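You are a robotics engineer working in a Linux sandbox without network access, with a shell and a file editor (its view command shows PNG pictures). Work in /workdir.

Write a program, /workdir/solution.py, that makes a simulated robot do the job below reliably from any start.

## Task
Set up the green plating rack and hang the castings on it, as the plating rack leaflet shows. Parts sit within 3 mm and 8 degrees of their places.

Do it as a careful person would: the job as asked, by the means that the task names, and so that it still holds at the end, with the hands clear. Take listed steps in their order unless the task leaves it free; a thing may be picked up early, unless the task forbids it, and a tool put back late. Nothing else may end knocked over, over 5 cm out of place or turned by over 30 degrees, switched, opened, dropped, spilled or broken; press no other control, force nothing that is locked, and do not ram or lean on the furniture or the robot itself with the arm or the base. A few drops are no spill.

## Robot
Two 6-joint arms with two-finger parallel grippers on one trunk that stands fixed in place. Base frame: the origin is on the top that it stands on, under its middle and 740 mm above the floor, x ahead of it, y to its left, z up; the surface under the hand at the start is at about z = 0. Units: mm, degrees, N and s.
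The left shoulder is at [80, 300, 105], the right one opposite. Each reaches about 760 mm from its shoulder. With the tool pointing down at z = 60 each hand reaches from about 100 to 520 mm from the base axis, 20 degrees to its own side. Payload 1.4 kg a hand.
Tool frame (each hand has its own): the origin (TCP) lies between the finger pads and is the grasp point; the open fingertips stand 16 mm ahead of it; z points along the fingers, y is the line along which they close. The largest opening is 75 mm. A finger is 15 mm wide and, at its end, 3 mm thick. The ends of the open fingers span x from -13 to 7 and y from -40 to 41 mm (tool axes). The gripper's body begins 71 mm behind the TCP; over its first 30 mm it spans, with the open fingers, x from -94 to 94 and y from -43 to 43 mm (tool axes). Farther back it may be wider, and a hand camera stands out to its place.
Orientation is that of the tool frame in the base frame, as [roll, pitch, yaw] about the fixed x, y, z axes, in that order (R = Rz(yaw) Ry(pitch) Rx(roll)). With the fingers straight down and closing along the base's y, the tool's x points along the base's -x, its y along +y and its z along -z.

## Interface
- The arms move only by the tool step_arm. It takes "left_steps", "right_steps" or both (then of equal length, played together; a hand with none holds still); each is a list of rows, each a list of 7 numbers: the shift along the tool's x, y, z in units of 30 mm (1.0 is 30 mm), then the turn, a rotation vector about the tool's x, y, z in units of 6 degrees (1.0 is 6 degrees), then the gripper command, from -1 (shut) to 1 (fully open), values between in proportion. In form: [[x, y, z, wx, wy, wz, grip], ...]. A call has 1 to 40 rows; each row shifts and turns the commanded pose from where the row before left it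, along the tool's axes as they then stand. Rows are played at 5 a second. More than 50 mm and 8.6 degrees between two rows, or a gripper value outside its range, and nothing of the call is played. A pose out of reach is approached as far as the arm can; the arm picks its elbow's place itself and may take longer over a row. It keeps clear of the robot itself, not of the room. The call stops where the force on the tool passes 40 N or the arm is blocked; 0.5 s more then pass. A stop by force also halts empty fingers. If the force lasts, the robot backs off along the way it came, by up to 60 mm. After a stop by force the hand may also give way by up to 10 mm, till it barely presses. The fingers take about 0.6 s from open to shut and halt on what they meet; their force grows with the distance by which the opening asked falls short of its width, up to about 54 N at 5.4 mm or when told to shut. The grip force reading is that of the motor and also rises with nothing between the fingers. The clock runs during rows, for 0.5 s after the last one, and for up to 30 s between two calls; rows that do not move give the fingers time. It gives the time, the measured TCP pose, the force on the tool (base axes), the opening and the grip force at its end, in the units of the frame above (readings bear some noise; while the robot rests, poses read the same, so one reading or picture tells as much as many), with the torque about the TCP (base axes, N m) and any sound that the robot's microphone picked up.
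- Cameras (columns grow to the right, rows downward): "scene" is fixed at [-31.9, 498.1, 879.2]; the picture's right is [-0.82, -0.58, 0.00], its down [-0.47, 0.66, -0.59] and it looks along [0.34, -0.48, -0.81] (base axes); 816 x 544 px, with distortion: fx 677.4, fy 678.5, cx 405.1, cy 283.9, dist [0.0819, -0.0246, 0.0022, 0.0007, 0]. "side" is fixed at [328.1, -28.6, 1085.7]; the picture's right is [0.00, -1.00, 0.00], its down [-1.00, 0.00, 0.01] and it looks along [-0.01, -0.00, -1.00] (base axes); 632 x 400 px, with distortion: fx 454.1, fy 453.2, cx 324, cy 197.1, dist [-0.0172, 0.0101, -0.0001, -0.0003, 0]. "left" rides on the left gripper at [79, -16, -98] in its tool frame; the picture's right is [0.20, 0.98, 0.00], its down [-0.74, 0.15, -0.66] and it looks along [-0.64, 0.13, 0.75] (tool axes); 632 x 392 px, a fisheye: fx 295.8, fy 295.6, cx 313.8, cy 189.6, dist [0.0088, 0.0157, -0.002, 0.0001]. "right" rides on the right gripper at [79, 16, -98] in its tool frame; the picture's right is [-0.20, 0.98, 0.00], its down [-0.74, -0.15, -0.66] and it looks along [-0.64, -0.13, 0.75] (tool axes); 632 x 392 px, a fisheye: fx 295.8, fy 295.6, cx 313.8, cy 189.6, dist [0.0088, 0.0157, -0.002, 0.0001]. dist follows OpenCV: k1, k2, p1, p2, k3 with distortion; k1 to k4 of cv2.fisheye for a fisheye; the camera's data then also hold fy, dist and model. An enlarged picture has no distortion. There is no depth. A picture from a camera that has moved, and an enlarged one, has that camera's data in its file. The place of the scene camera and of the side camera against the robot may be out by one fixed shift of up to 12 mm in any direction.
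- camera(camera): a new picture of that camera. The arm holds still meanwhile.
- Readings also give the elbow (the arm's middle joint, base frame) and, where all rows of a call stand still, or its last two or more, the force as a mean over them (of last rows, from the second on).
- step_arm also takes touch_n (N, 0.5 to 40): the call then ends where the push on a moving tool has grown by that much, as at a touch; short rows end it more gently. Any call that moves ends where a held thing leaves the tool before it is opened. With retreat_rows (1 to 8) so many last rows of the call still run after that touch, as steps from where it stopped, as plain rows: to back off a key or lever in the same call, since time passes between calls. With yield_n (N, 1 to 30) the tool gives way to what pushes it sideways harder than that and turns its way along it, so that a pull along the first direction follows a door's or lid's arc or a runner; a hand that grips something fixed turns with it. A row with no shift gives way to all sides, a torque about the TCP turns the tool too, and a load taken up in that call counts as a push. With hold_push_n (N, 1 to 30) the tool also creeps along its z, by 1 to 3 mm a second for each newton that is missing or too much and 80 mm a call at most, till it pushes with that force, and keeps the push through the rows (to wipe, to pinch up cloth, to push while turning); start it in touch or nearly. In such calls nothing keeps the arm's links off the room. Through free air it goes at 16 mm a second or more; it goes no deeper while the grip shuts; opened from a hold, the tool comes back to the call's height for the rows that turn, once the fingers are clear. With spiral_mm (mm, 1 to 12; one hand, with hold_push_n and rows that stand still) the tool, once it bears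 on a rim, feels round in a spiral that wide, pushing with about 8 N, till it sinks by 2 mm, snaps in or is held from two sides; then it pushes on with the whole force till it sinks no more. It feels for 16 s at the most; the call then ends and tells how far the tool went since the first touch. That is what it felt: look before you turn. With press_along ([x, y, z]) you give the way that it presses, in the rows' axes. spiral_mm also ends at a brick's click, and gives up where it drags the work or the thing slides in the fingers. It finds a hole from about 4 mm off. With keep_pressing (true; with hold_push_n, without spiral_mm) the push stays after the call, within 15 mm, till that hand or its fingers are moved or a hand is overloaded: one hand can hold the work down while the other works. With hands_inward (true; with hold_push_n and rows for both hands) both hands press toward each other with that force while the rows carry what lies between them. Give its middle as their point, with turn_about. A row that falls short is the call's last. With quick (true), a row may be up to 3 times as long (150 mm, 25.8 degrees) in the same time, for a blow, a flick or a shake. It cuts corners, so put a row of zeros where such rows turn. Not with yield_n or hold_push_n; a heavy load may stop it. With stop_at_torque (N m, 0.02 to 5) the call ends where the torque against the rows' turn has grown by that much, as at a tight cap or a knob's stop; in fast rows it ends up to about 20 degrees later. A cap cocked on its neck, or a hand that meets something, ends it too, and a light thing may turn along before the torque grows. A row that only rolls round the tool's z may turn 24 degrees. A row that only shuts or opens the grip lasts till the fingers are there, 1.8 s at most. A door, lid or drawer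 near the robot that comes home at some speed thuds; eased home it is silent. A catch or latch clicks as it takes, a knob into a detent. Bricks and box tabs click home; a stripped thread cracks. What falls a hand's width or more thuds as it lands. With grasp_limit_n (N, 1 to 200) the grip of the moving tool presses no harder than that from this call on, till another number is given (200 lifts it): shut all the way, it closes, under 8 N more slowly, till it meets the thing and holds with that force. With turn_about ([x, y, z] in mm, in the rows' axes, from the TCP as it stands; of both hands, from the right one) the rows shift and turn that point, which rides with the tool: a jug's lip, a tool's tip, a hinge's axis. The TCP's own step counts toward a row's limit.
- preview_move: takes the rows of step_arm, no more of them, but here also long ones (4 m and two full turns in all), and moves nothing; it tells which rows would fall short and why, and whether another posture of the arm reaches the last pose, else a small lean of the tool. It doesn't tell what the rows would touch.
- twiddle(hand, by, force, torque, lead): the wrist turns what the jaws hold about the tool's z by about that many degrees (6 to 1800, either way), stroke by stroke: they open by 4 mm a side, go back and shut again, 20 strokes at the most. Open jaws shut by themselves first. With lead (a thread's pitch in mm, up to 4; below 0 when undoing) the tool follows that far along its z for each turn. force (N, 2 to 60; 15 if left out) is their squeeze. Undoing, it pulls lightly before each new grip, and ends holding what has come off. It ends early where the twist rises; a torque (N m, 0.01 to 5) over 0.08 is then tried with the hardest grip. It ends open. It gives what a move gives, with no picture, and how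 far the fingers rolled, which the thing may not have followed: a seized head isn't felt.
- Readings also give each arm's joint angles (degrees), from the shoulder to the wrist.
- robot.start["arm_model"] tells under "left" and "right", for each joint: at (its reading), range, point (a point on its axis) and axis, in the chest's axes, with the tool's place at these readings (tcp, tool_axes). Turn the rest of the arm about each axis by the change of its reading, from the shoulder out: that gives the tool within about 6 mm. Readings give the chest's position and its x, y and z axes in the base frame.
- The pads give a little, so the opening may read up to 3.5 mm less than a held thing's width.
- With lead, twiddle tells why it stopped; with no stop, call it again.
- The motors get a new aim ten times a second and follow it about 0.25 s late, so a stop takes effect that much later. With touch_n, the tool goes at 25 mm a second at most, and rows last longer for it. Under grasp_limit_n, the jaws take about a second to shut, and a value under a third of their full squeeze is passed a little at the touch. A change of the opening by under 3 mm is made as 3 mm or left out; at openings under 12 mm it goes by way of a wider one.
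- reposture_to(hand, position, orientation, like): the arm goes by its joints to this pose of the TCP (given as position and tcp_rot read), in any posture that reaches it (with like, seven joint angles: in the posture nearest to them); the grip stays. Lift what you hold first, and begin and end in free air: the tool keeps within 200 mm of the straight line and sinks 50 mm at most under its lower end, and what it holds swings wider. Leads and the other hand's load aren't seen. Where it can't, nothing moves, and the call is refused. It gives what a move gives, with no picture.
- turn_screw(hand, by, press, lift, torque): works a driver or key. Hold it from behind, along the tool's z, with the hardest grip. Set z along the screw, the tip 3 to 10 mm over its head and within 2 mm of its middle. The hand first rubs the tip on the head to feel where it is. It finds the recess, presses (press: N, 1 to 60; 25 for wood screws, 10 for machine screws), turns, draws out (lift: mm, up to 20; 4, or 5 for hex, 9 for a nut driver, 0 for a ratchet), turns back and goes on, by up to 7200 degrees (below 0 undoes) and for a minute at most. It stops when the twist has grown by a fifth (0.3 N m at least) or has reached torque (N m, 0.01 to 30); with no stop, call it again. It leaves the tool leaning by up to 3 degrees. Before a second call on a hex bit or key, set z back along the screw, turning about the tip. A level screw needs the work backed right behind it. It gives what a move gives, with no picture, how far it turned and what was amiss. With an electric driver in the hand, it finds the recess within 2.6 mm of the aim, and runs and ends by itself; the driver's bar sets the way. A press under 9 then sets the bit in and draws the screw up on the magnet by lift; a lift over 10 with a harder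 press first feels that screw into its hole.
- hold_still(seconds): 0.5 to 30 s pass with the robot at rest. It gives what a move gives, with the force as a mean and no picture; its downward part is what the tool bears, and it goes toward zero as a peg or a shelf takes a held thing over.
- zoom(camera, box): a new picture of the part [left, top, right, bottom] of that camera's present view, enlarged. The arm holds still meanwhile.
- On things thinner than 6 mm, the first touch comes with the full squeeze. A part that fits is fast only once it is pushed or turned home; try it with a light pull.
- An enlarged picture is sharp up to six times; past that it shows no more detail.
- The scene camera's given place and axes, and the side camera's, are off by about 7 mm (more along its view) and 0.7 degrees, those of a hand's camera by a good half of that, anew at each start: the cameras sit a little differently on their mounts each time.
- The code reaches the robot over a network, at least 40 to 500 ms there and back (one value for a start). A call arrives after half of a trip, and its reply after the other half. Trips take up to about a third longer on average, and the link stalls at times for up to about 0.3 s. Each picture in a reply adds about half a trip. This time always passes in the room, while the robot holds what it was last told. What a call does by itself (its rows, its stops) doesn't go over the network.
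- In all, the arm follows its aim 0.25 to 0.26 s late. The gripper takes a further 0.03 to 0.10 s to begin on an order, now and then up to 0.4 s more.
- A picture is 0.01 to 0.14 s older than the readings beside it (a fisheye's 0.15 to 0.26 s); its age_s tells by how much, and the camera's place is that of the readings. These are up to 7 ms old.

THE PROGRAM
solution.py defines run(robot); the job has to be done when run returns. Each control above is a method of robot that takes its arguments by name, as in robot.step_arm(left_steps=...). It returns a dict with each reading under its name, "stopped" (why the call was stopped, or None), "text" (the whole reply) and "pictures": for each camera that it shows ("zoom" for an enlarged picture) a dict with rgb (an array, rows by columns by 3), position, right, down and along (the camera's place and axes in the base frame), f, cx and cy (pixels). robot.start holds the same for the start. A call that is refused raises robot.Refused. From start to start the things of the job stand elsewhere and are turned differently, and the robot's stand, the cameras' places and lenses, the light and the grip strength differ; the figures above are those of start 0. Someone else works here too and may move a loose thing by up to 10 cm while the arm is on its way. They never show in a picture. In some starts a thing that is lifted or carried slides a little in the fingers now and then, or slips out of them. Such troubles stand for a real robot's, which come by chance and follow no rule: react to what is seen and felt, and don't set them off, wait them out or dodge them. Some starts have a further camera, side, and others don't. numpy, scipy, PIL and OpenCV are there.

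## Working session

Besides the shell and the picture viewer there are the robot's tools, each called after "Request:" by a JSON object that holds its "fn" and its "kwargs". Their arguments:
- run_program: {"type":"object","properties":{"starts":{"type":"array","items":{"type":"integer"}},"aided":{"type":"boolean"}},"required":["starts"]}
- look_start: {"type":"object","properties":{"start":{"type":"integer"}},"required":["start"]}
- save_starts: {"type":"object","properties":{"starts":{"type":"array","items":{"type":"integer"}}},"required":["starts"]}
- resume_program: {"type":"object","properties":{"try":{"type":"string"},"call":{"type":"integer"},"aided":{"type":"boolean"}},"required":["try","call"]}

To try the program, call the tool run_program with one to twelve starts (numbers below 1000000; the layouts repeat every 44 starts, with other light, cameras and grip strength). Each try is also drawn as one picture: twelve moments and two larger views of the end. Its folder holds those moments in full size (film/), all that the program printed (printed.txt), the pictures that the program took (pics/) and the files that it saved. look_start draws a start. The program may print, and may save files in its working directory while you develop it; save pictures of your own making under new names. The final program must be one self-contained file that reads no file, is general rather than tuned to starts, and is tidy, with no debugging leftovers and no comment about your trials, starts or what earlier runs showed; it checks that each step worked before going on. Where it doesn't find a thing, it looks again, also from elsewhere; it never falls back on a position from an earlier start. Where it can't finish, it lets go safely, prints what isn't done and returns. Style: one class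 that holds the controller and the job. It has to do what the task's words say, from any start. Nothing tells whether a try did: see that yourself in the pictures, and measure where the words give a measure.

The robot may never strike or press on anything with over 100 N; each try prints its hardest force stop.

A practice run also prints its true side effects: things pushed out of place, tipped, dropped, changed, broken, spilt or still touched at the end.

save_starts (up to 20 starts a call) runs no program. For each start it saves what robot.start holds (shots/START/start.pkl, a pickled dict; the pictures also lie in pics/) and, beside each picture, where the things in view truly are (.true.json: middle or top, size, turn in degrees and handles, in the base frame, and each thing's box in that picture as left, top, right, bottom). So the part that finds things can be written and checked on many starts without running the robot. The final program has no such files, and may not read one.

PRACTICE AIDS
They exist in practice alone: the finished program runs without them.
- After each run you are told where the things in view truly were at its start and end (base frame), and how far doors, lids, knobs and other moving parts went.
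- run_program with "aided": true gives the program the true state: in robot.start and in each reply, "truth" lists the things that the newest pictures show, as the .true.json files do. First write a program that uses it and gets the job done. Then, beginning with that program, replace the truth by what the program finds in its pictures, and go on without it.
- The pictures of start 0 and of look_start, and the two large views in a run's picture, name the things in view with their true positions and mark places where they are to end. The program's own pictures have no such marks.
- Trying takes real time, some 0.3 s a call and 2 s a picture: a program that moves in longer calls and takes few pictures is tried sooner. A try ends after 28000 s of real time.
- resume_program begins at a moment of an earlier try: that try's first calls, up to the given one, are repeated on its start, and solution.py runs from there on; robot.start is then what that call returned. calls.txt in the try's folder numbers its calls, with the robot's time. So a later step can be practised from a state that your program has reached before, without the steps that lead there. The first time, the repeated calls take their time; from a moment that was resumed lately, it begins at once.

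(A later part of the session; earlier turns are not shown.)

```bash
cd /workdir && cat src/p3.py
```

```text
# ---------------------------------------------------------------- the job's parts, seats and grasps

def seats():
    """The leaflet's steps in order: each part's kind, its pose in the rack's frame and the bar that it hangs on.

    A large hoop beside a pocket is let go off the middle of its prong, which leaves room for the outer finger.
    """
    def seat(kind, pose, base=None):
        outer = (kind == 'large hoop') * np.fix(pose[1, 3] / PRONGS[-1])
        return Bag(kind=kind, pose=pose, aim=pose @ frame(0, -4 * outer, 1.2 * abs(outer)), base=base, thing=None, attempts=0)

    bars = [seat('bar', frame(x, 0, top - POCKET_DEPTH + 9)) for x, top in POCKETS]
    castings = [seat(kind, bar.pose @ frame(-13.5, y, -7 - np.sqrt((radius - WALL) ** 2 - 2.5 ** 2)), bar)
                for (kind, radius), bar in zip(RADIUS.items(), bars[::-1]) for y in np.take(PRONGS, [3, 0, 2, 1] if kind == 'large hoop' else [3, 2, 1, 0])]
    return bars + castings + [seat('hook', frame(POST_X, y, POST_TOP + 6.9)) for y in (POST_Y, -POST_Y)]


def resting(kind):
    """The ways in which a part lies on a level top, the usual one first."""
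    if kind in RADIUS:
        return [frame(z=RADIUS[kind]), frame(z=3.5, ry=90)]
    if kind == 'hook':
        return [frame(z=6.5, rx=96), frame(z=6.5, rx=-96)]
    return [frame(z=9), frame(z=3, ry=90), frame(z=9.3, ry=-150)]


def grasp(at, tilt, pad_x, pad_z, width, cost, askew=np.eye(4)):
    """A tool pose in a part's frame: down on to `at`, tilted toward its x, with that spot of the pads on it.

    Fingers that come `askew` turn the part square with them as they close; `righting` is that turn in the tool's frame.
    """
    tool = frame(ry=180 - tilt) @ frame(-pad_x, 0, -pad_z)
    return Bag(pose=at @ askew @ tool, width=width, cost=cost, righting=inv(tool) @ askew @ tool)


def righted(way):
    return Bag(pose=way.pose @ inv(way.righting), width=way.width)


def released_at(kind, pose, way):
    """Where to let go of a part so that it comes to lie at `pose`.  A bar that is held by its faces topples on to its back."""
    if kind != 'bar' or way.width > 10 or abs(pose[2, 0]) < .9:
        return pose
    side = np.sign(way.pose[2, 2])
    return pose @ frame(3, 0, 9 * side, ry=55 * side) @ frame(-3, 0, -9 * side)


def grasps(kind):
    if kind in RADIUS:
        deep = {'ring': (.5, 11), 'medium hoop': (1, 12), 'large hoop': (0, 11.8)}[kind]
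        ways = [(tilt, *deep) for tilt in (45, 39, 32, 54, 20, 5, -15)]
        ways += [(62, -2.3, 13.7), (70, -1.5, 14.2), (80, -.5, 14), (90, 1, 13.7)]
        return [grasp(np.eye(4), *way, 2 * RADIUS[kind], abs(way[0] - 43) / 10) for way in ways]
    if kind == 'bar':
        ways = [(60, 14), (60, 24), (60, 2), (55, -12), (45, 14), (45, 25), (45, 34), (30, 34), (35, 40), (25, 45), (15, 49)]
        from_above = [grasp(frame(0, end * along, max(1.5, tilt / 2 - 20), rz=-90 * end), tilt, 1, 12, 6,
                            abs(tilt - 14) / 15 + (60 - along) / 15) for along, tilt in ways for end in (1, -1)]
        return from_above + [grasp(frame(0, end * along, ry=-90) @ frame(rz=-90 * end), tilt, 1, 14, 18, abs(tilt - 10) / 15 + 3 - along / 20)
                             for along in (56, 4) for tilt in (-12, 0, 15, 30) for end in (1, -1)]
    return [grasp(frame(rx=90 * face) @ frame(rz=90 * face * end), tilt, 1 + 1.5 * end, 13, 11.8, abs(tilt + 20) / 15)
            for tilt in (-20, -10, 0, 15) for face in (1, -1) for end in (1, -1)]


def shifting_grasps(kind):
    """Further grasps, which serve only to move a part out of a narrow place."""
    if kind in RADIUS:
        return ([grasp(frame(z=RADIUS[kind] - 2, rz=90), tilt, 1, 12.5, 7, 2) for tilt in (0, 30, -25)]
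                + [grasp(frame(z=RADIUS[kind] - 4, rz=90), 0, 0, 11.5, 7, 16 + abs(lean) / 5, frame(rz=turn) @ frame(rx=lean))
                   for turn in (0, -30, 30) for lean in (0, -18, 18) if turn or lean]
                + [grasp(np.eye(4), -32, .5, 11, 2 * RADIUS[kind], 3)])
    if kind == 'bar':
        ways = [(0, 0), (0, -20), (30, 0), (30, -20), (55, -10), (95, -10), (-85, 25), (-105, 14), (-105, 40)]
        return [grasp(frame(ry=over) @ frame(0, -end * along, 1.5, rz=-90 * end), tilt, 1, 12, 6, 1 + abs(along) / 20)
                for over in (0, 180) for along, tilt in ([(-4, 0), (-4, 25), (-56, 10), (48, 0)] if over else ways) for end in (1, -1)]
    spots = [(frame(), 11.8, 0)] + [(spot, 5.6, lean) for lean in (0, -25, 25) for spot in (
        frame(z=-18), frame(z=20), frame(3.8, 0, 35.2, ry=45), frame(13, 0, 39, ry=90), frame(26, 0, 22))]
    return [grasp(spot @ frame(rz=lean) @ frame(rx=90 * face) @ frame(rz=90 * end), tilt, 1 + tilt / 15, 14, width,
                  1 + abs(tilt) / 30 + 3 * (width < 6) + abs(lean) / 12)
            for spot, width, lean in spots for tilt in (0, -30, 35) for face in (1, -1) for end in (1, -1)]


def likenesses(kind):
    """The turns that leave a part as it is."""
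    if kind not in RADIUS:
        return np.eye(4)[None]
    return np.array([frame(rz=flip) @ frame(rx=roll) for flip in (0, 180) for roll in range(0, 360, 9)])


PARTS = ['bar', *RADIUS, 'hook']
GRASPS = {kind: grasps(kind) for kind in PARTS}
TURNING_GRASPS = [grasp(frame(z=2, rz=way), tilt, 1.5, 12, 11.8, abs(tilt - 45) / 15)
                  for tilt in (45, 35, 60) for way in (0, 90, -90, 180)]
SHIFTING_GRASPS = {kind: GRASPS[kind] + shifting_grasps(kind) for kind in PARTS}
LIKENESSES = {kind: likenesses(kind) for kind in PARTS}
TRAY_SLOTS = [(kind, frame(x, y, 5 + RADIUS[kind])) for kind, y in (('medium hoop', -3.8), ('large hoop', 52.2))
              for x in (-60, -20, 20, 60)]

SPARE_OPENING = {False: 14., True: 10.}  # on the table and at the rack
BACK_OFF = 28.
ATTEMPTS = 12
FAILED_MEASURES = (ArithmeticError, IndexError, ValueError, cv2.error)  # what a picture without a measurable thing may raise
TIGHT = 20.  # the cost of a reach that leaves no margin
THREADING = {'ring': 9.5, 'medium hoop': 11., 'large hoop': 11.}  # how high a casting is held to pass the prong's lip
SEAT_PLAY = {'bar': [2., 1., .5], 'hook': [3., 3., 6.], **dict.fromkeys(RADIUS, [1., 1., 6.])}  # likely turns
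PARKED = np.array([0., -25, 110, 80, 0, 0])
MAST = np.array([[np.interp(z, [90, 570, 760], [0, -168, -120]), 0, z, 48 if z < 60 else 32] for z in range(0, 760, 30)])
FEET = np.array([[60, side * y, z, 50] for side in (1, -1) for y, z in ((235, 30), (365, 30), (300, 60), (300, 130))])
# An arm's errors: joint offsets, sag and play, then the tool's pose and the foot's place.
ARM_SIGMAS = np.r_[[2.] * 6, [.15] * 6, [.12] * 6, [1.5] * 3, [.4] * 3, [3.] * 3]
ARM_GUESS = np.r_[[0.] * 12, [-.14, -.04, -.04, -.12, -.14, -.18], [0.] * 9]
# A joint's lag: its friction, the friction's growth with load, its sag under the arm's weight and under a bar's;
# then the drift of the command.
LAG_GUESS = np.r_[.38, .17, .45, .54, .63, .58, 0, .12, .07, .28, .33, 0, 0, -.026, -.028, -.04, -.06, 0,
                  0, .03, .047, .35, .48, .45, 0, 0, 0]
LAG_SIGMAS = np.r_[[.13] * 6, 0, .02, .03, .08, .1, 0, [.03] * 6, 0, .012, .015, .1, .1, .1, [.3] * 3]
WEIGHT = {'bar': 1., 'hook': .17, **dict.fromkeys(RADIUS, .05)}
LEAST_STEP = np.array([.12, .35, .25, .15, .15, .15])  # friction lets no joint move by less
REACH = np.array([7., 7, 6, 4, 4, 2.5])  # mm for a degree of each joint
HOME_GROUND = CORNERS[::2, :2] * [400, 385] + [140, 0]  # what the arms cover at the start
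MAP_LOW, MAP_HIGH, MAP_CELL = np.array([-40, -800]), np.array([800, 800]), 4
MAP_CELLS = np.mgrid[MAP_LOW[0]:MAP_HIGH[0]:MAP_CELL, MAP_LOW[1]:MAP_HIGH[1]:MAP_CELL, 0:1][..., 0].transpose(1, 2, 0)


def map_cells(points):
    return tuple(np.clip((points[:, :2] - MAP_LOW) / MAP_CELL + .5, 0, np.subtract(MAP_CELLS.shape[:2], 1)).astype(int).T)


def cheapest(options):
    return min(options, key=lambda option: option.cost, default=None)


class Setback(Exception):
    """A step did not work out; the job looks again and goes on."""


class PlatingRackJob:
    def __init__(self, robot):
        self.robot = robot
        self.lenses = dict(robot.start['pictures'])
        self.fixed = {name: self.given_pose(lens) for name, lens in self.lenses.items() if name in ('scene', 'side')}
        size = len(ARM_GUESS)
        self.arms = [self.new_arm('left', 1, slice(0, size)), self.new_arm('right', -1, slice(size, 2 * size))]
        self.read(robot.start)
        self.errors = np.r_[ARM_GUESS, ARM_GUESS, 0, 0, 0]  # those of both arms, then the rack's x, y and heading
        self.errors_cov = np.diag(np.square(np.r_[ARM_SIGMAS, ARM_SIGMAS, 15, 15, 2]))
        self.seats = seats()
        self.rack = Bag(kind='frame', pose=np.eye(4), seat=None)
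        self.things = []
        self.tries = []
        self.empty_places = []
        self.set_aside = []
        self.busy = None
        self.in_doubt = True
        self.searched_all = False
        self.overviews = []
        self.backdrops = {}
        self.clutter_depth = np.full((MAP_HIGH - MAP_LOW) // MAP_CELL, -200., np.float32)
        self.clutter_tall = np.zeros(self.clutter_depth.shape, bool)
        self.open_table = np.zeros(self.clutter_depth.shape, bool)
        self.walls = ConvexHull(HOME_GROUND).equations
        self.arm_room = 30.
        self.daring = 0.  # how much of its margins a hand may use up to get at a part in a narrow place

    @staticmethod
    def given_pose(lens):
        pose = frame(*lens['position'])
        pose[:3, :3] = Rotation.from_matrix(np.array([lens['right'], lens['down'], lens['along']]).T).as_matrix()
        return pose

    def new_arm(self, name, side, part):
        start = self.robot.start
        tool = frame(*start[name + '_position'])
        tool[:3, :3] = Rotation.from_euler('xyz', start[name + '_tcp_rot'], degrees=True).as_matrix()
        q = angles_for(side, tool)
        return Bag(name=name, side=side, part=part, q=q, aim=q.copy(), play=np.zeros(6), grip=75., opening=75.,
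                   mount=inv(tool) @ self.given_pose(self.lenses[name]), mount_cov=spread([2.2, 2.2, 4.5, .2, .2, .3]),
                   trim=np.eye(4), lag=LAG_GUESS, lag_cov=np.diag(np.square(LAG_SIGMAS)), told=None,
                   held=None, hold=None, first_hold=None, width=0., in_step=False, way_out=[], came_by=[], body_room=12., bumps=[])

    # ------------------------------------------------------------ moving an arm

    def read(self, reply):
        for arm in self.arms:
            arm.told = [float(angle) for angle in reply[arm.name + '_joint angles']]
            q = (np.delete(arm.told, 2) - [0, 0, 0, 0, 90, 0]) * [-arm.side, 1, 1, 1, -arm.side, -arm.side]
            frames = chain(arm.side, q)
            rows = jacobian(frames, frames[-1, :3, 3])[:3]
            q += rows.T @ np.linalg.solve(rows @ rows.T + np.eye(3), reply[arm.name + '_position'] - frames[-1, :3, 3])
            arm.play = np.clip(arm.play + np.where(abs(q - arm.q) > .08, q - arm.q, 0) / .18, -1, 1)
            arm.q, arm.opening = q, reply[arm.name + '_gripper_width']

    def tool_pose(self, arm, q=None, errors=None):
        """Where the tool truly is, now or at the joint readings q."""
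        q, play = (arm.q, arm.play) if q is None else (q, 0)
        own = (self.errors if errors is None else errors)[arm.part]
        true = q + own[:6] + own[6:12] * gravity(chain(arm.side, q)) + own[12:18] * play
        return frame(*own[24:]) @ chain(arm.side, true)[-1] @ frame(*own[18:24]) @ arm.trim

    def solve(self, arm, pose):
        """The joint readings at which the tool truly has this pose."""
        q = ideal = angles_for(arm.side, pose)
        for _ in range(3):
            if leeway(q) > -10:
                q = q + ideal - angles_for(arm.side, self.tool_pose(arm, q))
        return q

    @staticmethod
    def lag_terms(arm, q, way):
        """What each joint's lag depends on, and the covariance of what that leaves open."""
        frames = chain(arm.side, q)
        load, drift = gravity(frames), np.linalg.pinv(jacobian(frames, frames[-1, :3, 3]))[:, :3]
        burden = WEIGHT[arm.held.kind] * jacobian(frames, (frames[-1] @ arm.hold)[:3, 3])[2] if arm.held else np.zeros(6)
        return (np.hstack([np.diag(way), np.diag(way * abs(load)), np.diag(load), np.diag(burden), drift]),
                .5 ** 2 * drift @ drift.T + np.diag(np.square([.04, .08, .08, .14, .13, .14])))

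    def lag(self, arm, q, way):
        """How far each joint comes to rest behind its command."""
        return self.lag_terms(arm, q, way)[0] @ arm.lag

    def learn_lag(self, arm, way):
        arm.lag_cov[-3:, -3:] += .15 ** 2 * np.eye(3)
        terms, noise = self.lag_terms(arm, arm.q, way)
        moved = way != 0
        terms, surprise = terms[moved], (arm.aim - arm.q - terms @ arm.lag)[moved]
        weight = inv(terms @ arm.lag_cov @ terms.T + noise[moved][:, moved])
        gain = arm.lag_cov @ terms.T @ weight
        arm.lag = arm.lag + gain @ surprise / max(1, np.sqrt(surprise @ weight @ surprise / 15))
        arm.lag_cov -= gain @ terms @ arm.lag_cov

    def play_rows(self, arm, aims, **options):
        poses = [chain(arm.side, q)[-1] for q in [arm.aim] + aims]
        rows = [[*map(float, twist(inv(a) @ b) / [30, 30, 30, 6, 6, 6]), arm.grip / 37.5 - 1]
                for a, b in zip(poses, poses[1:])]
        for first in range(0, len(rows), 40):
            reply = self.robot.step_arm(**{arm.name + '_steps': rows[first:first + 40]}, **options)
            self.read(reply)
            arm.aim = aims[first:first + 40][-1]
            halted = reply['stopped'] or 'short' in reply['text']
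            if halted and 'left the tool' not in reply['text'] or 'leant' in reply['text']:
                arm.bumps.append(arm.q)
            if halted:
                arm.in_step, self.busy = False, None
                if 'other arm' in reply['text']:
                    self.arm_room = min(self.arm_room + 8, 54)
                if "robot's body" in reply['text']:
                    arm.body_room = min(arm.body_room + 6, 30)
                raise Setback(f"the {arm.name} arm stopped: {reply['stopped'] or 'a row fell short'}")

    def drive(self, arm, path, pace=30., free=True):
        """Moves smoothly through these joint readings, by up to `pace` mm a row, aiming ahead by the joints' lag."""
        self.get_in_step(arm)
        aims, lengths, q, play, slack = [arm.aim], [0.], arm.q, arm.play, self.errors[arm.part][12:18]
        for target in path:
            change = target - q - slack * play
            way = np.sign(change) * (abs(change) > .6 * LEAST_STEP)
            before, q, play = q, np.where(way, target - slack * way, q), np.where(way, way, play)
            taut = before + self.lag(arm, before, .7 * way)
            aims.append(np.where(way * (aims[-1] - taut) > 0, aims[-1], taut))
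            aim, least = q + self.lag(arm, q, way), aims[-1] + np.clip(q - before, -.4, .4) * .7
            aims.append(np.clip(np.where(way * (least - aim) > 0, least, aim), LOWEST, HIGHEST))
        for a, b in zip(aims, aims[1:]):
            poses = [chain(arm.side, q)[-1] for q in np.linspace(a, b, 7)]
            steps = np.array([twist(inv(c) @ d) for c, d in zip(poses, poses[1:])]) * [1, 1, 1, 5, 5, 5]
            lengths.append(lengths[-1] + 6 * norm(steps.reshape(-1, 3), axis=1).max() + 1e-6)
        times = np.linspace(0, 1, 4 + int(1.5 * lengths[-1] / pace))[1:]
        along = lengths[-1] * np.r_[times ** 2 * (3 - 2 * times), 1]
        self.play_rows(arm, list(np.array([np.interp(along, lengths, column) for column in np.transpose(aims)]).T))
        self.learn_lag(arm, free * way * (way * (arm.q - before) > .25))

    def glide(self, arm, poses, pace=8., free=True):
        """Moves the tool through these poses in straight lines."""
        here, path = self.tool_pose(arm), []
        for pose in poses:
            change = twist(inv(here) @ pose)
            shares = np.linspace(0, 1, 2 + int(max(norm(change[:3]) / 30, norm(change[3:]) / 6)))[1:]
            path += [self.solve(arm, here @ frame(*share * change)) for share in shares]
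            here = pose
        if leeway(np.array(path)).min() < -1:
            raise Setback(f'out of reach of the {arm.name} arm')
        self.drive(arm, path, pace, free)

    def settle(self, arm, target, about, tolerance, free=True):
        """Nudges the fewest joints until the tool is at `target`, within a tolerance that holds in the frame `about`."""
        rider, tolerance, misses = inv(target) @ about, np.array(tolerance, float), [np.inf] * 3
        for _ in range(6 if free else 3):
            here = self.tool_pose(arm) @ rider
            miss = twist(inv(here) @ about) / tolerance
            misses.append(norm(miss))
            if abs(miss).max() < 1 or misses[-1] > .9 * misses[-4 if free else -3]:
                return
            rows = np.kron(np.eye(2), here[:3, :3].T) @ jacobian(chain(arm.side, arm.q), here[:3, 3]) / tolerance[:, None]
            choices, noise = [(miss @ miss, np.zeros(6))], self.lag_terms(arm, arm.q, np.zeros(6))[1]
            for used in list(itertools.product((False, True), repeat=6))[1:]:
                step = np.linalg.lstsq(rows * used, miss, rcond=None)[0] * used
                step = np.sign(step) * np.maximum(abs(step), LEAST_STEP)
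                choices.append((np.sum((miss - rows @ step) ** 2) + .6 * np.sum(rows * used @ noise * rows * used), step))
            step = min(choices, key=lambda choice: choice[0])[1]
            if not step.any():
                return
            self.drive(arm, [arm.q + self.errors[arm.part][12:18] * arm.play + step], 5., free)

    def set_grip(self, arm, opening):
        self.get_in_step(arm)
        arm.grip = float(np.clip(opening, 0, 75))
        self.play_rows(arm, [arm.aim] * 3)

    def get_in_step(self, arm, afresh=False):
        """Gives the arm a command that is known exactly, since rows only count from the last one and drift."""
        if arm.in_step and not afresh:
            return
        aim, doubt = np.clip(arm.q, LOWEST + .5, HIGHEST - .5), 0.
        pose = chain(arm.side, aim)[-1]
        turned = Rotation.from_matrix(pose[:3, :3]).as_euler('xyz', degrees=True)
        try:
            self.read(self.robot.reposture_to(hand=arm.name, position=pose[:3, 3].tolist(),
                                              orientation=turned.tolist(), like=arm.told))
        except self.robot.Refused:
            if arm.in_step:
                return
            doubt = 6.
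        arm.aim, arm.in_step, arm.lag = aim, True, np.r_[arm.lag[:-3], 0, 0, 0]
        arm.lag_cov[-3:], arm.lag_cov[:, -3:] = 0, 0
        arm.lag_cov[-3:, -3:] = doubt ** 2 * np.eye(3)

    # ------------------------------------------------------------ keeping clear

    def body_balls(self, arm, q, tool, opening, first_link=10):
        hand = hand_balls(arm.side, round(opening))
        return np.vstack([np.c_[apply(tool, hand[:, :3]), hand[:, 3]], link_balls(chain(arm.side, q))[first_link:]])

    def other(self, arm):
        return self.arms[arm.side > 0]

    def robot_balls(self, arms):
        """Balls that cover the mast and, with the room that the robot keeps around them, these arms as they stand."""
        balls = np.vstack([np.zeros((0, 4))] + [self.body_balls(arm, arm.q, self.tool_pose(arm), 75, 0) for arm in arms])
        balls[balls[:, 3] < 1, 3] = 20
        return np.vstack([MAST, balls[balls[:, 3] > 6] + [0, 0, 0, self.arm_room]])

    def body_gap(self, arm, q):
        """The distance from the open hand to its upper arm, to the feet of arms and mast, and to former stops."""
        frames = chain(arm.side, q)
        hand, own = self.body_balls(arm, q, frames[-1], 75, -5), np.vstack([link_balls(frames)[:10], MAST[:4], FEET])
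        return min([(cdist(hand[:, :3], own[:, :3]) - hand[:, 3:] - own[:, 3]).min()]
                   + [norm((q - bump) * REACH) / 2 - 10 for bump in arm.bumps])

    def clutter_gap(self, balls, cautious):
        """The distance to things that are not the job's.  They are taken to slope, or to be sheer if `cautious`."""
        depth, tall = self.clutter_depth[map_cells(balls)], self.clutter_tall[map_cells(balls)]
        above = np.where(tall, balls[:, 2] - 330 if cautious else (balls[:, 2] - 12 - 1.45 * depth) / 1.76, np.inf)
        return (np.maximum(-depth, np.minimum(above, balls[:, 2] - 22)) - balls[:, 3]).min()

    def gaps(self, balls, others, ignored=(), enough=10., cautious=False):
        """The distances from these balls to the table, the walls, the clutter, the balls `others` and each thing."""
        sides = (-balls[:, :2] @ self.walls[:, :2].T - self.walls[:, 2]).min(1, initial=1e3) - .6 * balls[:, 3]
        low, high = (balls[:, :3] - balls[:, 3:]).min(0), (balls[:, :3] + balls[:, 3:]).max(0)
        others = others[box_distance(others[:, :3] - (low + high) / 2, (high - low) / 2) < others[:, 3] + enough]
        gaps = [(balls[:, 2] - balls[:, 3]).min(), (sides - balls[:, 3]).min(),
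                *(self.clutter_gap(balls, sheer) for sheer in range(1 + cautious)),
                (cdist(balls[:, :3], others[:, :3]) - balls[:, 3:] - others[:, 3]).min(initial=enough)]
        for thing in self.things:
            shape = SHAPES[thing.kind]
            middle, size = apply(thing.pose, shape.middle), abs(thing.pose[:3, :3]) @ shape.half + 25
            near = (middle + size > low).all() and (middle - size < high).all() and all(thing is not x for x in ignored)
            gaps.append(gap_to(shape, thing.pose, balls, enough) if near else enough)
        return np.minimum(enough, gaps)

    def gap(self, *arguments, **options):
        return self.gaps(*arguments, **options).min()

    def gaps_at(self, arm, q, others, cautious):
        """The same for an arm and its load at the joint readings q, and its hand's distance to the robot's body."""
        tool = self.tool_pose(arm, q)
        balls = self.body_balls(arm, q, tool, max(arm.grip, arm.opening))
        if arm.held:
            load = SHAPES[arm.held.kind].balls
            balls = np.vstack([balls, np.c_[apply(tool @ arm.hold, load[:, :3]), load[:, 3]]])
        return np.r_[self.gaps(balls, others, [arm.held], 16., cautious), min(16., self.body_gap(arm, q) + 10 - arm.body_room)]

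    def route(self, arm, goal, margin, cautious=False):
        """Joint readings that lead to the goal clear of everything, or None."""
        others = self.robot_balls([self.other(arm)])
        ends = [arm.q, goal]
        end_gaps = [self.gaps_at(arm, q, others, cautious) for q in ends]
        rng = np.random.default_rng(len(self.tries))
        nodes = ends + [q + [0, -lift, fold, 0, 0, 0] for q in ends for lift in (7, 15, 28) for fold in (-10, 0, 18)]
        nodes += [q + [swing, -lift, 0, 0, 0, 0] for q in ends for swing, lift in itertools.product((-6, 6), (3, 20))]
        nodes += [np.r_[q[0], PARKED[1:4] + [0, -raised, 0], q[4:] * roll] for q in ends for raised in (0, 25) for roll in (0, 1)]
        nodes += [arm.q + (goal - arm.q) * share + rng.normal([0, -15, -5, 0, 0, 0], [12, 14, 18, 15, 12, 15])
                  for share in np.linspace(0, 1, 40)]
        nodes += [self.solve(arm, frame(*shift) @ self.tool_pose(arm, q) @ frame(z=-out)) for q in ends for *shift, out in (
            (0, 0, 45, 0), (0, 0, 100, 0), (0, 0, 0, 50), (0, 0, 0, 110), (-70, 0, 30, 0), (0, 70, 5, 0), (0, -70, 5, 0))]
        nodes += arm.came_by

        def has_room(q):
            needed = np.min([gaps - 2 + norm((q - end) * REACH) / 8 for gaps, end in zip(end_gaps, ends)], 0)
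            needed = np.minimum(needed, margin if cautious else np.minimum(2 + needed / 4, margin))
            return (self.gaps_at(arm, q, others, cautious) >= needed).all()

        spare = min(3, leeway(np.array(ends)).min() - .1)
        nodes = np.array(ends + [q for q in nodes[2:] if leeway(q) > spare and q[1] > PARKED[1] - 8 and has_room(q)])
        lengths = cdist(nodes * REACH, nodes * REACH) + 25
        cleared = set()

        def is_clear(a, b):
            if all(map(has_room, rng.permutation(np.linspace(nodes[a], nodes[b], 2 + int(lengths[a, b] / 18))[1:-1]))):
                cleared.add((a, b))
            else:
                lengths[a, b] = lengths[b, a] = np.inf
            return (a, b) in cleared

        for _ in range(250):
            following, path = dijkstra(lengths, indices=1, return_predecessors=True)[1], [0]
            if following[0] < 0:
                break
            while path[-1] != 1:
                path.append(following[path[-1]])
            if all(leg in cleared or is_clear(*leg) for leg in zip(path, path[1:])):
                return list(nodes[path[1:]])
        return None

    def travel(self, arm, goal, grip=None, insist=True):
        """Goes to these joint readings by a clear way; if it insists, the other arm has to swing out of that."""
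        if leeway(goal) < 0:
            raise Setback(f'out of reach of the {arm.name} arm')
        arm.grip = arm.grip if grip is None else float(grip)
        path = self.route(arm, goal, 13, True) or self.route(arm, goal, 9)
        if not path and insist:
            self.attempt(self.park, self.other(arm), -50 * arm.side, None, False)
            path = self.route(arm, goal, 9) or self.route(arm, goal, 1)
        if not path:
            raise Setback(f'no clear way for the {arm.name} arm')
        arm.came_by = [arm.q] + path
        self.drive(arm, path, 24. if arm.held else 36.)

    @staticmethod
    def idle_swing(arm, rack):
        toward = rack[:2, 3] - np.multiply(JOINTS[0][0][:2], [1, arm.side])
        return np.degrees(np.arctan2(toward[1], toward[0])) + 42 * arm.side

    def stand_by(self, arm, postures, others=None, insist=True):
        """Brings an arm to the first of these postures for which there is room."""
        others = self.robot_balls([self.other(arm)]) if others is None else others
        goal = max(postures, key=lambda q: self.gaps_at(arm, q, others, True).min())
        if abs(goal - arm.q).max() > 4:
            self.travel(arm, goal, insist=insist)

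    def park(self, arm, swing=None, others=None, insist=True):
        """Folds an arm up, facing as near to `swing` as there is room; by default away from the rack."""
        swing = self.idle_swing(arm, self.rack.pose) if swing is None else swing
        self.stand_by(arm, [PARKED + [swing + turn, 0, -raised, 0, 0, 0] for turn in sorted(range(-60, 61, 15), key=abs)
                            for raised in (0, 25)], others, insist)

    def uncover(self, place):
        """Parks the arms where they hide from the fixed cameras the fewest seats of a rack at that place."""
        rays = np.vstack([np.linspace(camera[:3, 3], apply(place, seat.pose[:3, 3]), 40)
                          for camera in self.fixed.values() for seat in self.seats])
        postures = [PARKED + [swing, 30 * lean, -40 * lean, 0, 0, 0] for swing in range(-105, 106, 15) for lean in range(3)]

        def cost(arm, q):
            balls = self.body_balls(arm, q, self.tool_pose(arm, q), 0, 0)
            hidden = (cdist(rays, balls[:, :3]) < balls[:, 3] + 20).reshape(len(rays) // 40, -1).any(1)
            return hidden.sum() + abs(q[0] - self.idle_swing(arm, place)) / 40 + q[1] / 15

        for arm in self.arms:
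            self.attempt(self.stand_by, arm, sorted(postures, key=functools.partial(cost, arm)))

    def room_for(self, arm, tool):
        """The balls that the other arm has to keep clear of when this one goes to that pose."""
        return np.vstack([self.robot_balls([arm]), self.body_balls(arm, self.solve(arm, tool), tool, 75) + [0, 0, 0, self.arm_room + 18]])

    def make_way(self, arm, tool):
        """Parks the other arm unless it is idle and well clear of where this one is going."""
        idle, others = self.other(arm), self.room_for(arm, tool)
        if self.busy is not arm or self.gaps_at(idle, idle.q, others, False).min() < 15:
            self.park(idle, others=others)
        self.busy = arm
```

```bash
cd /workdir && head -240 src/p4.py
```

```text
    # ------------------------------------------------------------ looking

    def camera_pose(self, name):
        if name in self.fixed:
            return self.fixed[name]
        arm = self.arms[name == 'right']
        return self.tool_pose(arm) @ arm.mount

    def raw_pixels(self, name, points):
        """Where points lie in a camera's own, distorted picture, and which of them are inside it."""
        lens, local = self.lenses[name], apply(inv(self.camera_pose(name)), points)
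        local[:, 2] = np.maximum(local[:, 2], norm(local[:, :2], axis=1) / (1.1 if name in self.fixed else 5))
        matrix = np.array([[lens['f'], 0, lens['cx']], [0, lens.get('fy', lens['f']), lens['cy']], [0, 0, 1.]])
        dist = np.array(lens.get('dist', np.zeros(5)), float)
        model = cv2.fisheye if len(dist) == 4 else cv2
        at = model.projectPoints(local[:, None], np.zeros(3), np.zeros(3), matrix, dist)[0][:, 0]
        return at, ((at > 0) & (at < lens['rgb'].shape[1::-1])).all(1)

    def take_view(self, name, middle, size, focal_limit=np.inf, before=None):
        """An enlarged picture of that part of the camera's own."""
        whole = np.array(self.lenses[name]['rgb'].shape[1::-1])
        largest = whole if name in self.fixed else whole[[1, 1]]
        size = largest * np.clip((size / largest).max(), whole[0] / 6 / largest[0], 1)
        corner = np.clip(middle - size / 2, 0, whole - size)
        picture = self.robot.zoom(camera=name, box=[int(v) for v in (*corner, *(corner + size))])['pictures']['zoom']
        scale = min(1., focal_limit / picture['f'])
        view = Bag(name=name, rgb=cv2.resize(picture['rgb'], None, fx=scale, fy=scale, interpolation=cv2.INTER_AREA),
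                   f=picture['f'] * scale, centre=(np.array([picture['cx'], picture['cy']]) + .5) * scale - .5,
                   pose=self.camera_pose(name), cache={})
        view.hidden = self.robot_mask(view, before=before)
        return view

    def robot_mask(self, view, postures=None, before=None):
        """What the robot covers in a view, as it stands or with these arms, joint readings and tool poses."""
        postures = postures or [(arm, arm.q, self.tool_pose(arm)) for arm in self.arms]
        balls = np.vstack([MAST] + [self.body_balls(arm, q, tool, 0, 0) for arm, q, tool in postures if arm.name != view.name])
        balls = balls[(balls[:, 3] > 15) & (apply(inv(view.pose), balls[:, :3])[:, 2] > balls[:, 3])]
        hulls = balls[:, None, :3] + balls[:, None, 3:] * 1.15 * unit([*CORNERS, *np.eye(3), *-np.eye(3)])
        mask = paint(view, hulls, before=before)
        for arm, _, tool in postures:
            mask |= grown(paint(view, hand_shape(arm.opening).hulls, tool), 1.5 + view.f / norm((tool - view.pose)[:3, 3]))
        return mask

    def look_at(self, name, points, margin, detail=5):
        """A view of these points and so many mm around them, with at most `detail` pixels a mm."""
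        at, inside = self.raw_pixels(name, points)
        if not inside.any():
            inside[:] = True
        camera = self.camera_pose(name)[:3, 3]
        rays = np.asarray(points)[inside] - camera
        distance, farthest = np.percentile(norm(rays, axis=1), [50, 100])
        low, high = at[inside].min(0), at[inside].max(0)
        return self.take_view(name, (low + high) / 2, high - low + 2 * margin * self.lenses[name]['f'] / distance,
                              detail * distance, camera + unit(rays.mean(0)) * farthest)

    def wide_views(self, name):
        width, height = self.lenses[name]['rgb'].shape[1::-1]
        middles = [width / 2] if name in self.fixed else [.37 * width, .63 * width]
        return [self.take_view(name, np.array([x, height / 2]), np.array([width, height])) for x in middles]

    def masked(self, view, *shown, margin=2):
        """What the robot and the known things, other than the tray and those `shown`, cover in a view."""
        mask = np.zeros_like(view.hidden)
        for thing in self.things:
            if thing.kind != 'tray' and all(thing is not x for x in shown):
                paint(view, SHAPES[thing.kind].hulls, thing.pose, mask)
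        return grown(mask, margin) | view.hidden

    def masked_for(self, view, part):
        """What hides a part in a view, or would be taken for it."""
        mask, colour = np.zeros_like(view.hidden), SHAPES[part.kind].colour
        for thing in self.things:
            if thing is not part:
                shape = SHAPES[thing.kind]
                alike = colour == shape.colour or {colour, shape.colour} == {'copper', 'gold'}
                paint(view, shape.hulls, thing.pose, mask, None if alike else part.pose[:3, 3])
        return grown(mask, 2) | view.hidden

    def carry_along(self):
        """Brings up to date the poses of the rack, of what is on it and of what the hands hold."""
        self.rack.pose = frame(*self.errors[-3:-1], rz=self.errors[-1])
        for thing in self.things:
            if thing.seat:
                thing.pose = self.rack.pose @ thing.on_rack
        for arm in self.arms:
            if arm.held:
                arm.held.pose = self.tool_pose(arm) @ arm.hold

    # ------------------------------------------------------------ the rack as a gauge

    def doubt_rack(self, shift, turn):
        self.errors_cov[-3:, -3:] += np.diag(np.square([shift, shift, turn]))

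    def move_rack_to(self, pose):
        self.errors[-3:] = *pose[:2, 3], heading(pose)
        self.doubt_rack(8, 2)
        self.carry_along()

    def find_rack(self):
        """Looks for the frame anywhere on the table."""
        for y in (0, 150, -200):
            self.uncover(frame(350, y))
            for name in sorted(self.fixed, reverse=True):
                guesses = rack_guesses(self.wide_views(name)[0], .55)
                for guess in guesses:
                    view = self.look_at(name, apply(guess, SHAPES['frame'].balls[:, :3]), 40)
                    found = best_fit(view, SHAPES['frame'], guesses, [9, 9, 9, .7, .7, 4], view.hidden)
                    if found.score > .6 and found.score * found.count > 190:
                        self.move_rack_to(found.pose)
                        return
        raise Setback('the rack is not to be seen')

    def check_rack(self):
        """Looks for the frame anew if the last overviews don't show it where it was."""
        fits = [fit(view, SHAPES['frame'], self.rack.pose, spread([2.5, 2.5, .5, .1, .1, .5]), self.masked(view, self.rack), (4, 3))
                for view in self.overviews]
        found = max(fits, key=lambda found: found.count)
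        if found.count > 150 and (found.score < .6 or norm((found.pose - self.rack.pose)[:3, 3]) > 6):
            self.find_rack()

    def gauge_shape(self):
        """The frame together with the bars that sit in it."""
        frame_shape, bar = SHAPES['frame'], SHAPES['bar']
        shifts = [thing.seat.pose[:3, 3] for thing in self.seated('bar')]
        edges = bar.edges[abs(bar.edges[:, 1]) < 96][::2]
        return union([Bag(edges=frame_shape.edges, hulls=frame_shape.hulls, boxes=[])]
                     + [Bag(edges=edges + np.r_[shift, np.zeros(10)], hulls=bar.hulls + shift, boxes=[])
                        for shift in shifts], 'green')

    def error_rows(self, pose_for):
        """How a pose that depends on the errors moves with each of them."""
        back = inv(pose_for(self.errors))
        return np.array([twist(back @ pose_for(self.errors + nudge)) / .05 for nudge in .05 * np.eye(len(self.errors))]).T

    def correct_arm(self, arm, seen, surveyed):
        """Corrects an arm's errors by how far from its surveyed place the hand sees a point."""
        rider = inv(self.tool_pose(arm)) @ frame(*seen)
        rows = self.error_rows(lambda errors: self.tool_pose(arm, errors=errors) @ rider)[:3]
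        weight, miss = inv(rows @ self.errors_cov @ rows.T + np.diag(np.square([2.5, 2.5, 1.2]))), surveyed - seen
        gain = self.errors_cov @ rows.T @ weight
        self.errors += gain @ miss / max(1, np.sqrt(miss @ weight @ miss / 15))
        self.errors_cov -= gain @ rows @ self.errors_cov
        self.carry_along()

    def sight_rack(self, arm, near=None):
        """Measures the rack with a hand's camera, which corrects both the rack's pose and the arm's errors."""
        arm.trim = np.eye(4)
        self.carry_along()
        points, lens = apply(self.rack.pose, SHAPES['frame'].balls[:, :3]), self.lenses[arm.name]
        if near is None:
            at, inside = self.raw_pixels(arm.name, points)
            column = np.clip(at[inside, 0].mean() - lens['cx'], -70, 70) if inside.any() else 0
            view = self.take_view(arm.name, np.array([lens['cx'] + column, lens['cy']]), np.full(2, np.inf))
        else:
            view = self.look_at(arm.name, np.vstack([points[norm(points - near, axis=1) < 135], near + 25 * CORNERS]), 8)
        shape = self.gauge_shape()

        def seen(errors):
            return inv(self.tool_pose(arm, errors=errors) @ arm.mount) @ frame(*errors[-3:-1], rz=errors[-1])

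        before = self.errors.copy(), self.errors_cov.copy()
        for doubt, noise in (((.2, .05), .4), ((1, .3), 1.2), ((6, 2), 1.2), (None, 1.2)):
            if doubt:
                self.doubt_rack(*doubt)
            else:
                self.move_rack_to(best_fit(view, shape, rack_guesses(view), [6, 6, 2, .5, .5, 4],
                                           view.hidden).pose)
            rows = self.error_rows(seen)
            cov = rows @ self.errors_cov @ rows.T + spread([noise] * 3 + [noise / 3] * 3, inv(seen(self.errors)))
            found = fit(view, shape, self.rack.pose, cov, self.masked(view, self.rack, *self.seated('bar')),
                        (20, 15, 11, 8, 6, 4, 3, 3))
            change = twist(inv(self.rack.pose) @ found.pose)
            if found.score > .55 and found.count > 40 and change @ inv(cov) @ change < 30:
                gain = self.errors_cov @ rows.T @ inv(cov)
                self.errors += gain @ change
                self.errors_cov -= gain @ (cov - found.cov) @ gain.T
                self.carry_along()
                view.pose = self.rack.pose @ inv(found.pose) @ view.pose
                arm.trim = inv(self.tool_pose(arm)) @ view.pose @ inv(arm.mount)
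                self.carry_along()
                return view
        self.errors, self.errors_cov = before
        self.carry_along()
        raise Setback(f'the {arm.name} hand does not see the rack where it was')

    def sight_fingers(self, arm):
        """Measures how a hand's camera sits on it."""
        shape, tool = hand_shape(arm.opening), self.tool_pose(arm)
        view = self.look_at(arm.name, apply(tool, shape.edges[:, :3]), 13)
        carry, nothing = carrier(arm.mount), np.zeros_like(view.hidden)
        cov = carry @ arm.mount_cov @ carry.T
        loose = cov + spread([.2, .2, .6, .05, .05, .05], arm.mount)
        starts = [slide(view, shape, tool @ frame(*depth * arm.mount[:3, 2]), loose, nothing)
                  for depth in np.linspace(-4.5, 4.5, 15) * np.sqrt(arm.mount_cov[2, 2])]
        found = fit(view, shape, tool, loose, nothing, (16, 12, 9, 7, 5, 4, 3), max(starts, key=lambda start: start[0])[1])
        if found.score > .6:
            gain = cov @ inv(loose)
            arm.mount = inv(frame(*gain @ twist(inv(tool) @ found.pose))) @ arm.mount
            arm.mount_cov = inv(carry) @ (cov - gain @ (loose - found.cov) @ gain.T) @ inv(carry).T

    def viewpoints(self, arm):
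        """Postures, well clear of everything and unlike each other, from which a hand sees the whole rack."""
        others = self.robot_balls([self.other(arm)])
        rng, middle, good = np.random.default_rng(0), apply(self.rack.pose, [0, 0, 110]), []
        for q in rng.uniform([-75, -22, 70, 25, -45, -80], [75, 25, 125, 82, 45, 80], (2500, 6)):
            tool = self.tool_pose(arm, q)
            seen = apply(inv(tool @ arm.mount), middle)
            if 230 < norm(seen) < 430 and (abs(seen[:2] / seen[2] - [0, -.15]) < [.45, .25]).all() and seen[2] > 0:
                balls = self.body_balls(arm, q, tool, 75)
                sideways = abs(balls[:, 1] - (middle[1] + 300 * arm.side) / 2).max() - abs(middle[1] - 300 * arm.side) / 2
                if balls[:, 2].min() > 105 and sideways < 90 and balls[:, 0].max() < middle[0] + 30 \
                        and self.gap(balls, others - [0, 0, 0, 20], enough=45) >= 45:
                    good.append(q)
        chosen = sorted(good, key=lambda q: norm(q - arm.q))[:1]
        while good and len(chosen) < 7:
            chosen.append(max(good, key=lambda q: min(norm(q - taken) for taken in chosen)))
        return chosen

    def calibrate_arm(self, arm):
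        sightings = 0
        for q in self.viewpoints(arm):
            try:
                self.travel(arm, q, 75)
                if arm.mount_cov[2, 2] > .5 ** 2:
                    self.sight_fingers(arm)
                self.sight_rack(arm)
                sightings += 1
            except Setback as setback:
                print(setback)
            if sightings == 5:
                break
        self.park(arm)

    def gauged_view(self, name):
        """A fixed camera's view of the rack, with the camera's pose measured against it; None if that fails."""
        view = self.look_at(name, apply(self.rack.pose, SHAPES['frame'].balls[:, :3]), 30)
        cov = spread([8, 8, 10, .6, .6, .6], inv(self.rack.pose) @ view.pose)
        found = fit(view, self.gauge_shape(), self.rack.pose, cov, self.masked(view, self.rack, *self.seated('bar')))
        view.pose = self.rack.pose @ inv(found.pose) @ view.pose
        view.marks = np.float32(project(view, apply(self.rack.pose, CORNERS[1::2] * PLATE)))
```

```bash
cd /workdir && tail -n +241 src/p4.py
```

```text
        return view if found.score > .5 and found.count > 200 else None

    # ------------------------------------------------------------ finding the loose parts

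    def loose(self, kind):
        return [thing for thing in self.things if thing.kind == kind and not thing.seat]

    def seated(self, kind):
        return [thing for thing in self.things if thing.kind == kind and thing.seat]

    def missing(self, kind):
        return sum(seat.kind == kind for seat in self.seats) - sum(thing.kind == kind for thing in self.things)

    def is_wanted(self, kind, pose):
        """Whether a part seen there would be a new one, at a place that the hands have not found empty twice."""
        return (self.missing(kind) > 0 and all(norm((thing.pose - pose)[:3, 3]) > 15 for thing in self.loose(kind))
                and sum(norm(place - pose[:3, 3]) < 10 for place in self.empty_places) < 2)

    def note(self, kind, pose):
        self.things.append(Bag(kind=kind, pose=pose, seat=None, on_rack=None, lead=1.))

    def note_seated(self, thing):
        self.things += [thing] * (not thing.seat.thing)
        thing.seat.thing = thing

    def forget(self, thing):
        self.things = [other for other in self.things if other is not thing]
        self.in_doubt = True
        if thing.seat:
            thing.seat.thing = None

    def top_under(self, point):
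        """The height of the tray, of the rack's plate or of the table at a point."""
        tops = [(tray.pose, [80, 76], 12.) for tray in self.loose('tray')] + [(self.rack.pose, PLATE[:2], PLATE[2])]
        return next((top for pose, half, top in tops if (abs(apply(inv(pose), point)[:2]) < half).all()), 0.)

    def identify(self, view, kind, blob):
        """The pose in which a part of this kind explains a patch best."""
        shape, hidden, top = SHAPES[kind], self.masked(view), self.top_under(blob.middle)
        pixel = project(view, blob.middle)

        def on_patch(pose):
            middle = pose[:3, :3] @ shape.edges[:, :3].mean(0) + [0, 0, pose[2, 3]]
            return frame(*(ground(view, pixel, middle[2]) - middle)) @ pose

        if kind == 'hook':
            poses = [frame(z=top, rz=yaw) @ rest for rest in resting(kind) for yaw in range(0, 360, 15)]
        elif kind in RADIUS:
            upright, flat = resting(kind)
            poses = [frame(z=min(top, 5), rz=yaw) @ upright for yaw in range(0, 180, 15)] + [frame(z=top) @ flat]
        else:  # a bar's body looks much the same however it lies, so its prongs have to tell
            spare, fits = max(0, 231 - blob.length) / 2, []
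            for (number, rest), turn in itertools.product(enumerate(resting(kind)), (90, -90)):
                poses = [frame(z=top, rz=blob.heading + turn) @ frame(y=shift) @ rest for shift in {0, -spare, spare}]
                found = best_fit(view, shape, list(map(on_patch, poses)), [4, 4, 1, 1.5, 1.5, 3], hidden)
                prongs = support(view, SHAPES['prongs'], found.pose, hidden) / 2
                fits.append((found.score * (1 + prong_tips_show(view, found.pose, hidden)) + prongs - number / 9, found))
            return max(fits, key=lambda pair: pair[0])[1]
        return best_fit(view, shape, list(map(on_patch, poses)), [4, 4, 1, 1.5, 1.5, 9], hidden)

    def tray_places(self, wide):
        """Sets of poses to try for the tray: the one in which it was last seen, then those that a wide view suggests."""
        yield from ([tray.pose] for tray in self.loose('tray'))
        allowed = (MAP_CELLS[..., :2] @ self.walls[:, :2].T + self.walls[:, 2] < -30).all(-1)
        allowed &= (norm(MAP_CELLS, axis=-1) < 750) & (MAP_CELLS[..., 0] > 100)
        for guess in tray_guesses(wide, self.masked(wide), allowed):
            yield [guess @ frame(rz=turn) for turn in (0, 90, -7, 83, 7, 97)]

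    def find_tray(self, wide):
        """Finds the tray and the hoops that stand in its slots."""
        for guesses in self.tray_places(wide):
            view = self.look_at(wide.name, apply(guesses[0], SHAPES['tray'].hulls[0]), 30)
            found = best_fit(view, SHAPES['tray'], guesses, [4, 4, .7, .2, .2, 3], self.masked(view))
            if found.count < 90 and len(guesses) == 1:
                return
            if found.count >= 90 and found.score > .75:
                break
        else:
            return
        pose = max(found.pose, found.pose @ frame(rz=180), key=lambda way:
                   sum(support(view, SHAPES[kind], way @ slot, view.hidden) for kind, slot in TRAY_SLOTS)
                   + sum(2 * way[:, 0] @ tray.pose[:, 0] for tray in self.loose('tray')))
        if not self.loose('tray'):
            self.note('tray', pose)
        tray = self.loose('tray')[0]
        if wide.name in self.fixed or norm((pose - tray.pose)[:3, 3]) > 15:
            tray.pose = pose
        for kind, slot in TRAY_SLOTS:
            if self.is_wanted(kind, pose @ slot):
                hidden = self.masked(view)
                found = fit(view, SHAPES[kind], pose @ slot, spread([1, 1.5, .7, .1, .1, .1]), hidden)
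                if found.score > .45 and found.count > 40 and stands_out(view, SHAPES[kind], found.pose, hidden):
                    self.note(kind, found.pose)

    def silver_blobs(self, wide):
        """Where silver hoops were set down, and small patches that are lighter and no warmer than what is around."""
        size = 2 * int(8 * wide.f / norm((wide.pose - self.rack.pose)[:3, 3])) + 1
        light = ndimage.white_tophat(tint(wide, 'silver'), size) > .13
        cool = tint(wide, 'copper') < cv2.blur(tint(wide, 'copper'), (4 * size, 4 * size)) + .005
        patches = ndimage.binary_closing(light & cool & (self.masked(wide) == 0), np.ones((size * 2 // 3,) * 2))
        return ([Bag(middle=pose[:3, 3], heading=0., length=36., width=36.) for kind, pose in self.set_aside
                 if kind == 'large hoop' and sample(wide.hidden, project(wide, pose[None, None, :3, 3]), 1) == 0]
                + [blob for blob in blobs(wide, patches, 10) if 22 < blob.length < 70 and norm(blob.middle) < 600])

    def warm_blobs(self, wide):
        found = [blob for blob in blobs(wide, (tint(wide, 'copper') > .22) & (self.masked(wide) == 0), 10)
                 if 14 < blob.length < 110]
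        for blob in found:
            red, green, blue = blob.rgb
            blob.hue = (green - blue) / (red - blue)
            blob.gold = blob.hue > .56
        return [blob for blob in found if blob.hue > .18]

    def find_parts(self, wide):
        """Adds the parts that a wide view shows and that are not known yet."""
        if self.missing('medium hoop') or self.missing('large hoop'):
            self.find_tray(wide)
        self.map_clutter()
        green = (tint(wide, 'green') > .14) & (self.masked(wide, margin=3) == 0)
        leads = [(blob, ['bar']) for blob in blobs(wide, green, 9) if 110 < blob.length < 300 and blob.width < 60]
        leads += [(blob, ['medium hoop'] if blob.gold else ['ring', 'hook']) for blob in self.warm_blobs(wide)]
        if self.searched_all or any(tried.kind == 'large hoop' for tried in self.tries):
            leads += [(blob, ['large hoop']) for blob in self.silver_blobs(wide)]
        for blob, kinds in sorted(leads, key=lambda lead: self.clutter_at(lead[0].middle)):
            if not any(self.missing(kind) for kind in kinds) or self.clutter_at(blob.middle) > 22:
                continue
            ends = apply(frame(*blob.middle, rz=blob.heading), CORNERS * [blob.length / 2, blob.width / 2, 0])
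            view = self.look_at(wide.name, ends, 35)
            kind, found = max(((kind, self.identify(view, kind, blob)) for kind in kinds), key=lambda x: x[1].score)
            share = found.count / outline_length(view, SHAPES[kind], found.pose)
            if share > .35 and found.score > max(.62, 1.1 - .6 * share) and self.is_wanted(kind, found.pose) \
                    and stands_out(view, SHAPES[kind], found.pose, self.masked(view)):
                self.note(kind, found.pose)

    def clutter_at(self, point):
        """How deep a point lies within things that are not the job's."""
        cell = np.round((point[:2] - MAP_LOW) / MAP_CELL).astype(int)
        return self.clutter_depth[tuple(cell)] if ((cell >= 0) & (cell < self.clutter_depth.shape)).all() else np.inf

    def seen_cells(self, masks):
        return np.any([sample(np.uint8(mask), project(view, MAP_CELLS)) > 0 for view, mask in zip(self.overviews, masks)], 0)

    def map_walls(self):
        """Takes a wall to stand wherever the bare table is seen to end at a wide, plain surface."""
        bare = ndimage.binary_opening(self.seen_cells(view.bare for view in self.overviews), np.ones((5, 5)))
        plain = ndimage.binary_opening(self.seen_cells(view.plain for view in self.overviews), np.ones((13, 13)))
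        sides = ConvexHull(np.vstack([HOME_GROUND, MAP_CELLS[bare][:, :2]])).equations
        beyond = MAP_CELLS[..., :2] @ sides[:, :2].T + sides[:, 2]
        strips = np.where(abs(beyond.max(-1) - 90) < 80, beyond.argmax(-1), -1)
        self.walls = sides[[plain[strips == k].sum() > .15 * (strips == k).sum() for k in range(len(sides))]]

    def map_clutter(self):
        """Maps where no fixed camera sees the bare table: leaflets, walls and whatever else stands about."""
        self.map_walls()
        for view in self.overviews:
            paint(view, [CORNERS * (PLATE + [6, 4, 1])], self.rack.pose, view.known)
            for thing in self.things:
                view.known |= grown(paint(view, SHAPES[thing.kind].hulls, thing.pose), 4)
        bare = self.seen_cells(view.bare for view in self.overviews)
        self.open_table = ndimage.binary_erosion(ndimage.binary_closing(bare, np.ones((8, 8))), iterations=2)
        taken = self.seen_cells(view.taken & (view.known == 0) for view in self.overviews)
        clutter = cv2.morphologyEx((taken & ~bare).astype(np.uint8), cv2.MORPH_OPEN, np.ones((2, 2), np.uint8))
        clutter = ndimage.binary_fill_holes(cv2.morphologyEx(clutter, cv2.MORPH_CLOSE, np.ones((5, 5), np.uint8)))
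        clutter = ndimage.binary_opening(clutter, np.ones((4, 4)))
        if clutter.any():
            inside = ndimage.distance_transform_edt(clutter) * MAP_CELL
            outside, nearest = ndimage.distance_transform_edt(~clutter, return_indices=True)
            labels = ndimage.label(clutter)[0]
            self.clutter_depth = inside - outside * MAP_CELL
            self.clutter_tall = np.isin(labels, labels[inside > 36])[tuple(nearest)] & (MAP_CELLS[..., 0] > 130)

    def overview(self, name):
        """A fixed camera's whole view, which is kept for the map."""
        wide = self.wide_views(name)[0]
        wide.bare, wide.taken, wide.plain = table_and_clutter(wide)
        wide.known = wide.hidden.copy()
        self.overviews = self.overviews[-5:] + [wide]
        return wide

    def survey(self):
        """Looks afresh, from one stance of the arms after another, until every loose part is known."""
        self.things = [thing for thing in self.things if thing.seat or thing.kind not in PARTS]
        self.overviews, self.in_doubt = [], False
        hands = [arm.name for arm in self.arms]
        stances = [(None, self.fixed), ((-45, 45), [*self.fixed, *hands]), ((0, 0), [*hands, *self.fixed]),
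                   ((-75, 75), hands), ((40, -40), [*hands, *self.fixed]), ((75, 0), self.fixed)]
        for swings, names in stances:
            if swings:
                for arm, swing in zip(self.arms, swings):
                    self.attempt(self.park, arm, swing)
            else:
                self.uncover(self.rack.pose)
            wides = {name: [self.overview(name)] for name in names if name in self.fixed}
            if not swings:
                self.check_rack()
            for name in names:
                for wide in wides.get(name) or self.wide_views(name):
                    self.find_parts(wide)
                    if not any(self.missing(kind) for kind in PARTS):
                        self.map_clutter()
                        return
        self.empty_places, self.searched_all = [], True

    def raise_arm(self, arm):
        self.get_in_step(arm)
        self.sight_fingers(arm)
        self.drive(arm, [arm.q + [0, -22, 0, 0, 0, 0], PARKED - [0, 0, 15, 0, 0, 0], PARKED])

    def get_ready(self):
        """Finds the rack, and calibrates the arms and the cameras on it."""
        for name in self.fixed:
            self.overview(name)
        self.map_walls()
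        self.find_rack()
        self.things = [self.rack]
        for arm in self.arms:
            self.calibrate_arm(arm)
        self.map_clutter()
        self.uncover(self.rack.pose)
        for name in self.fixed:
            if view := self.gauged_view(name):
                self.fixed[name] = view.pose
```

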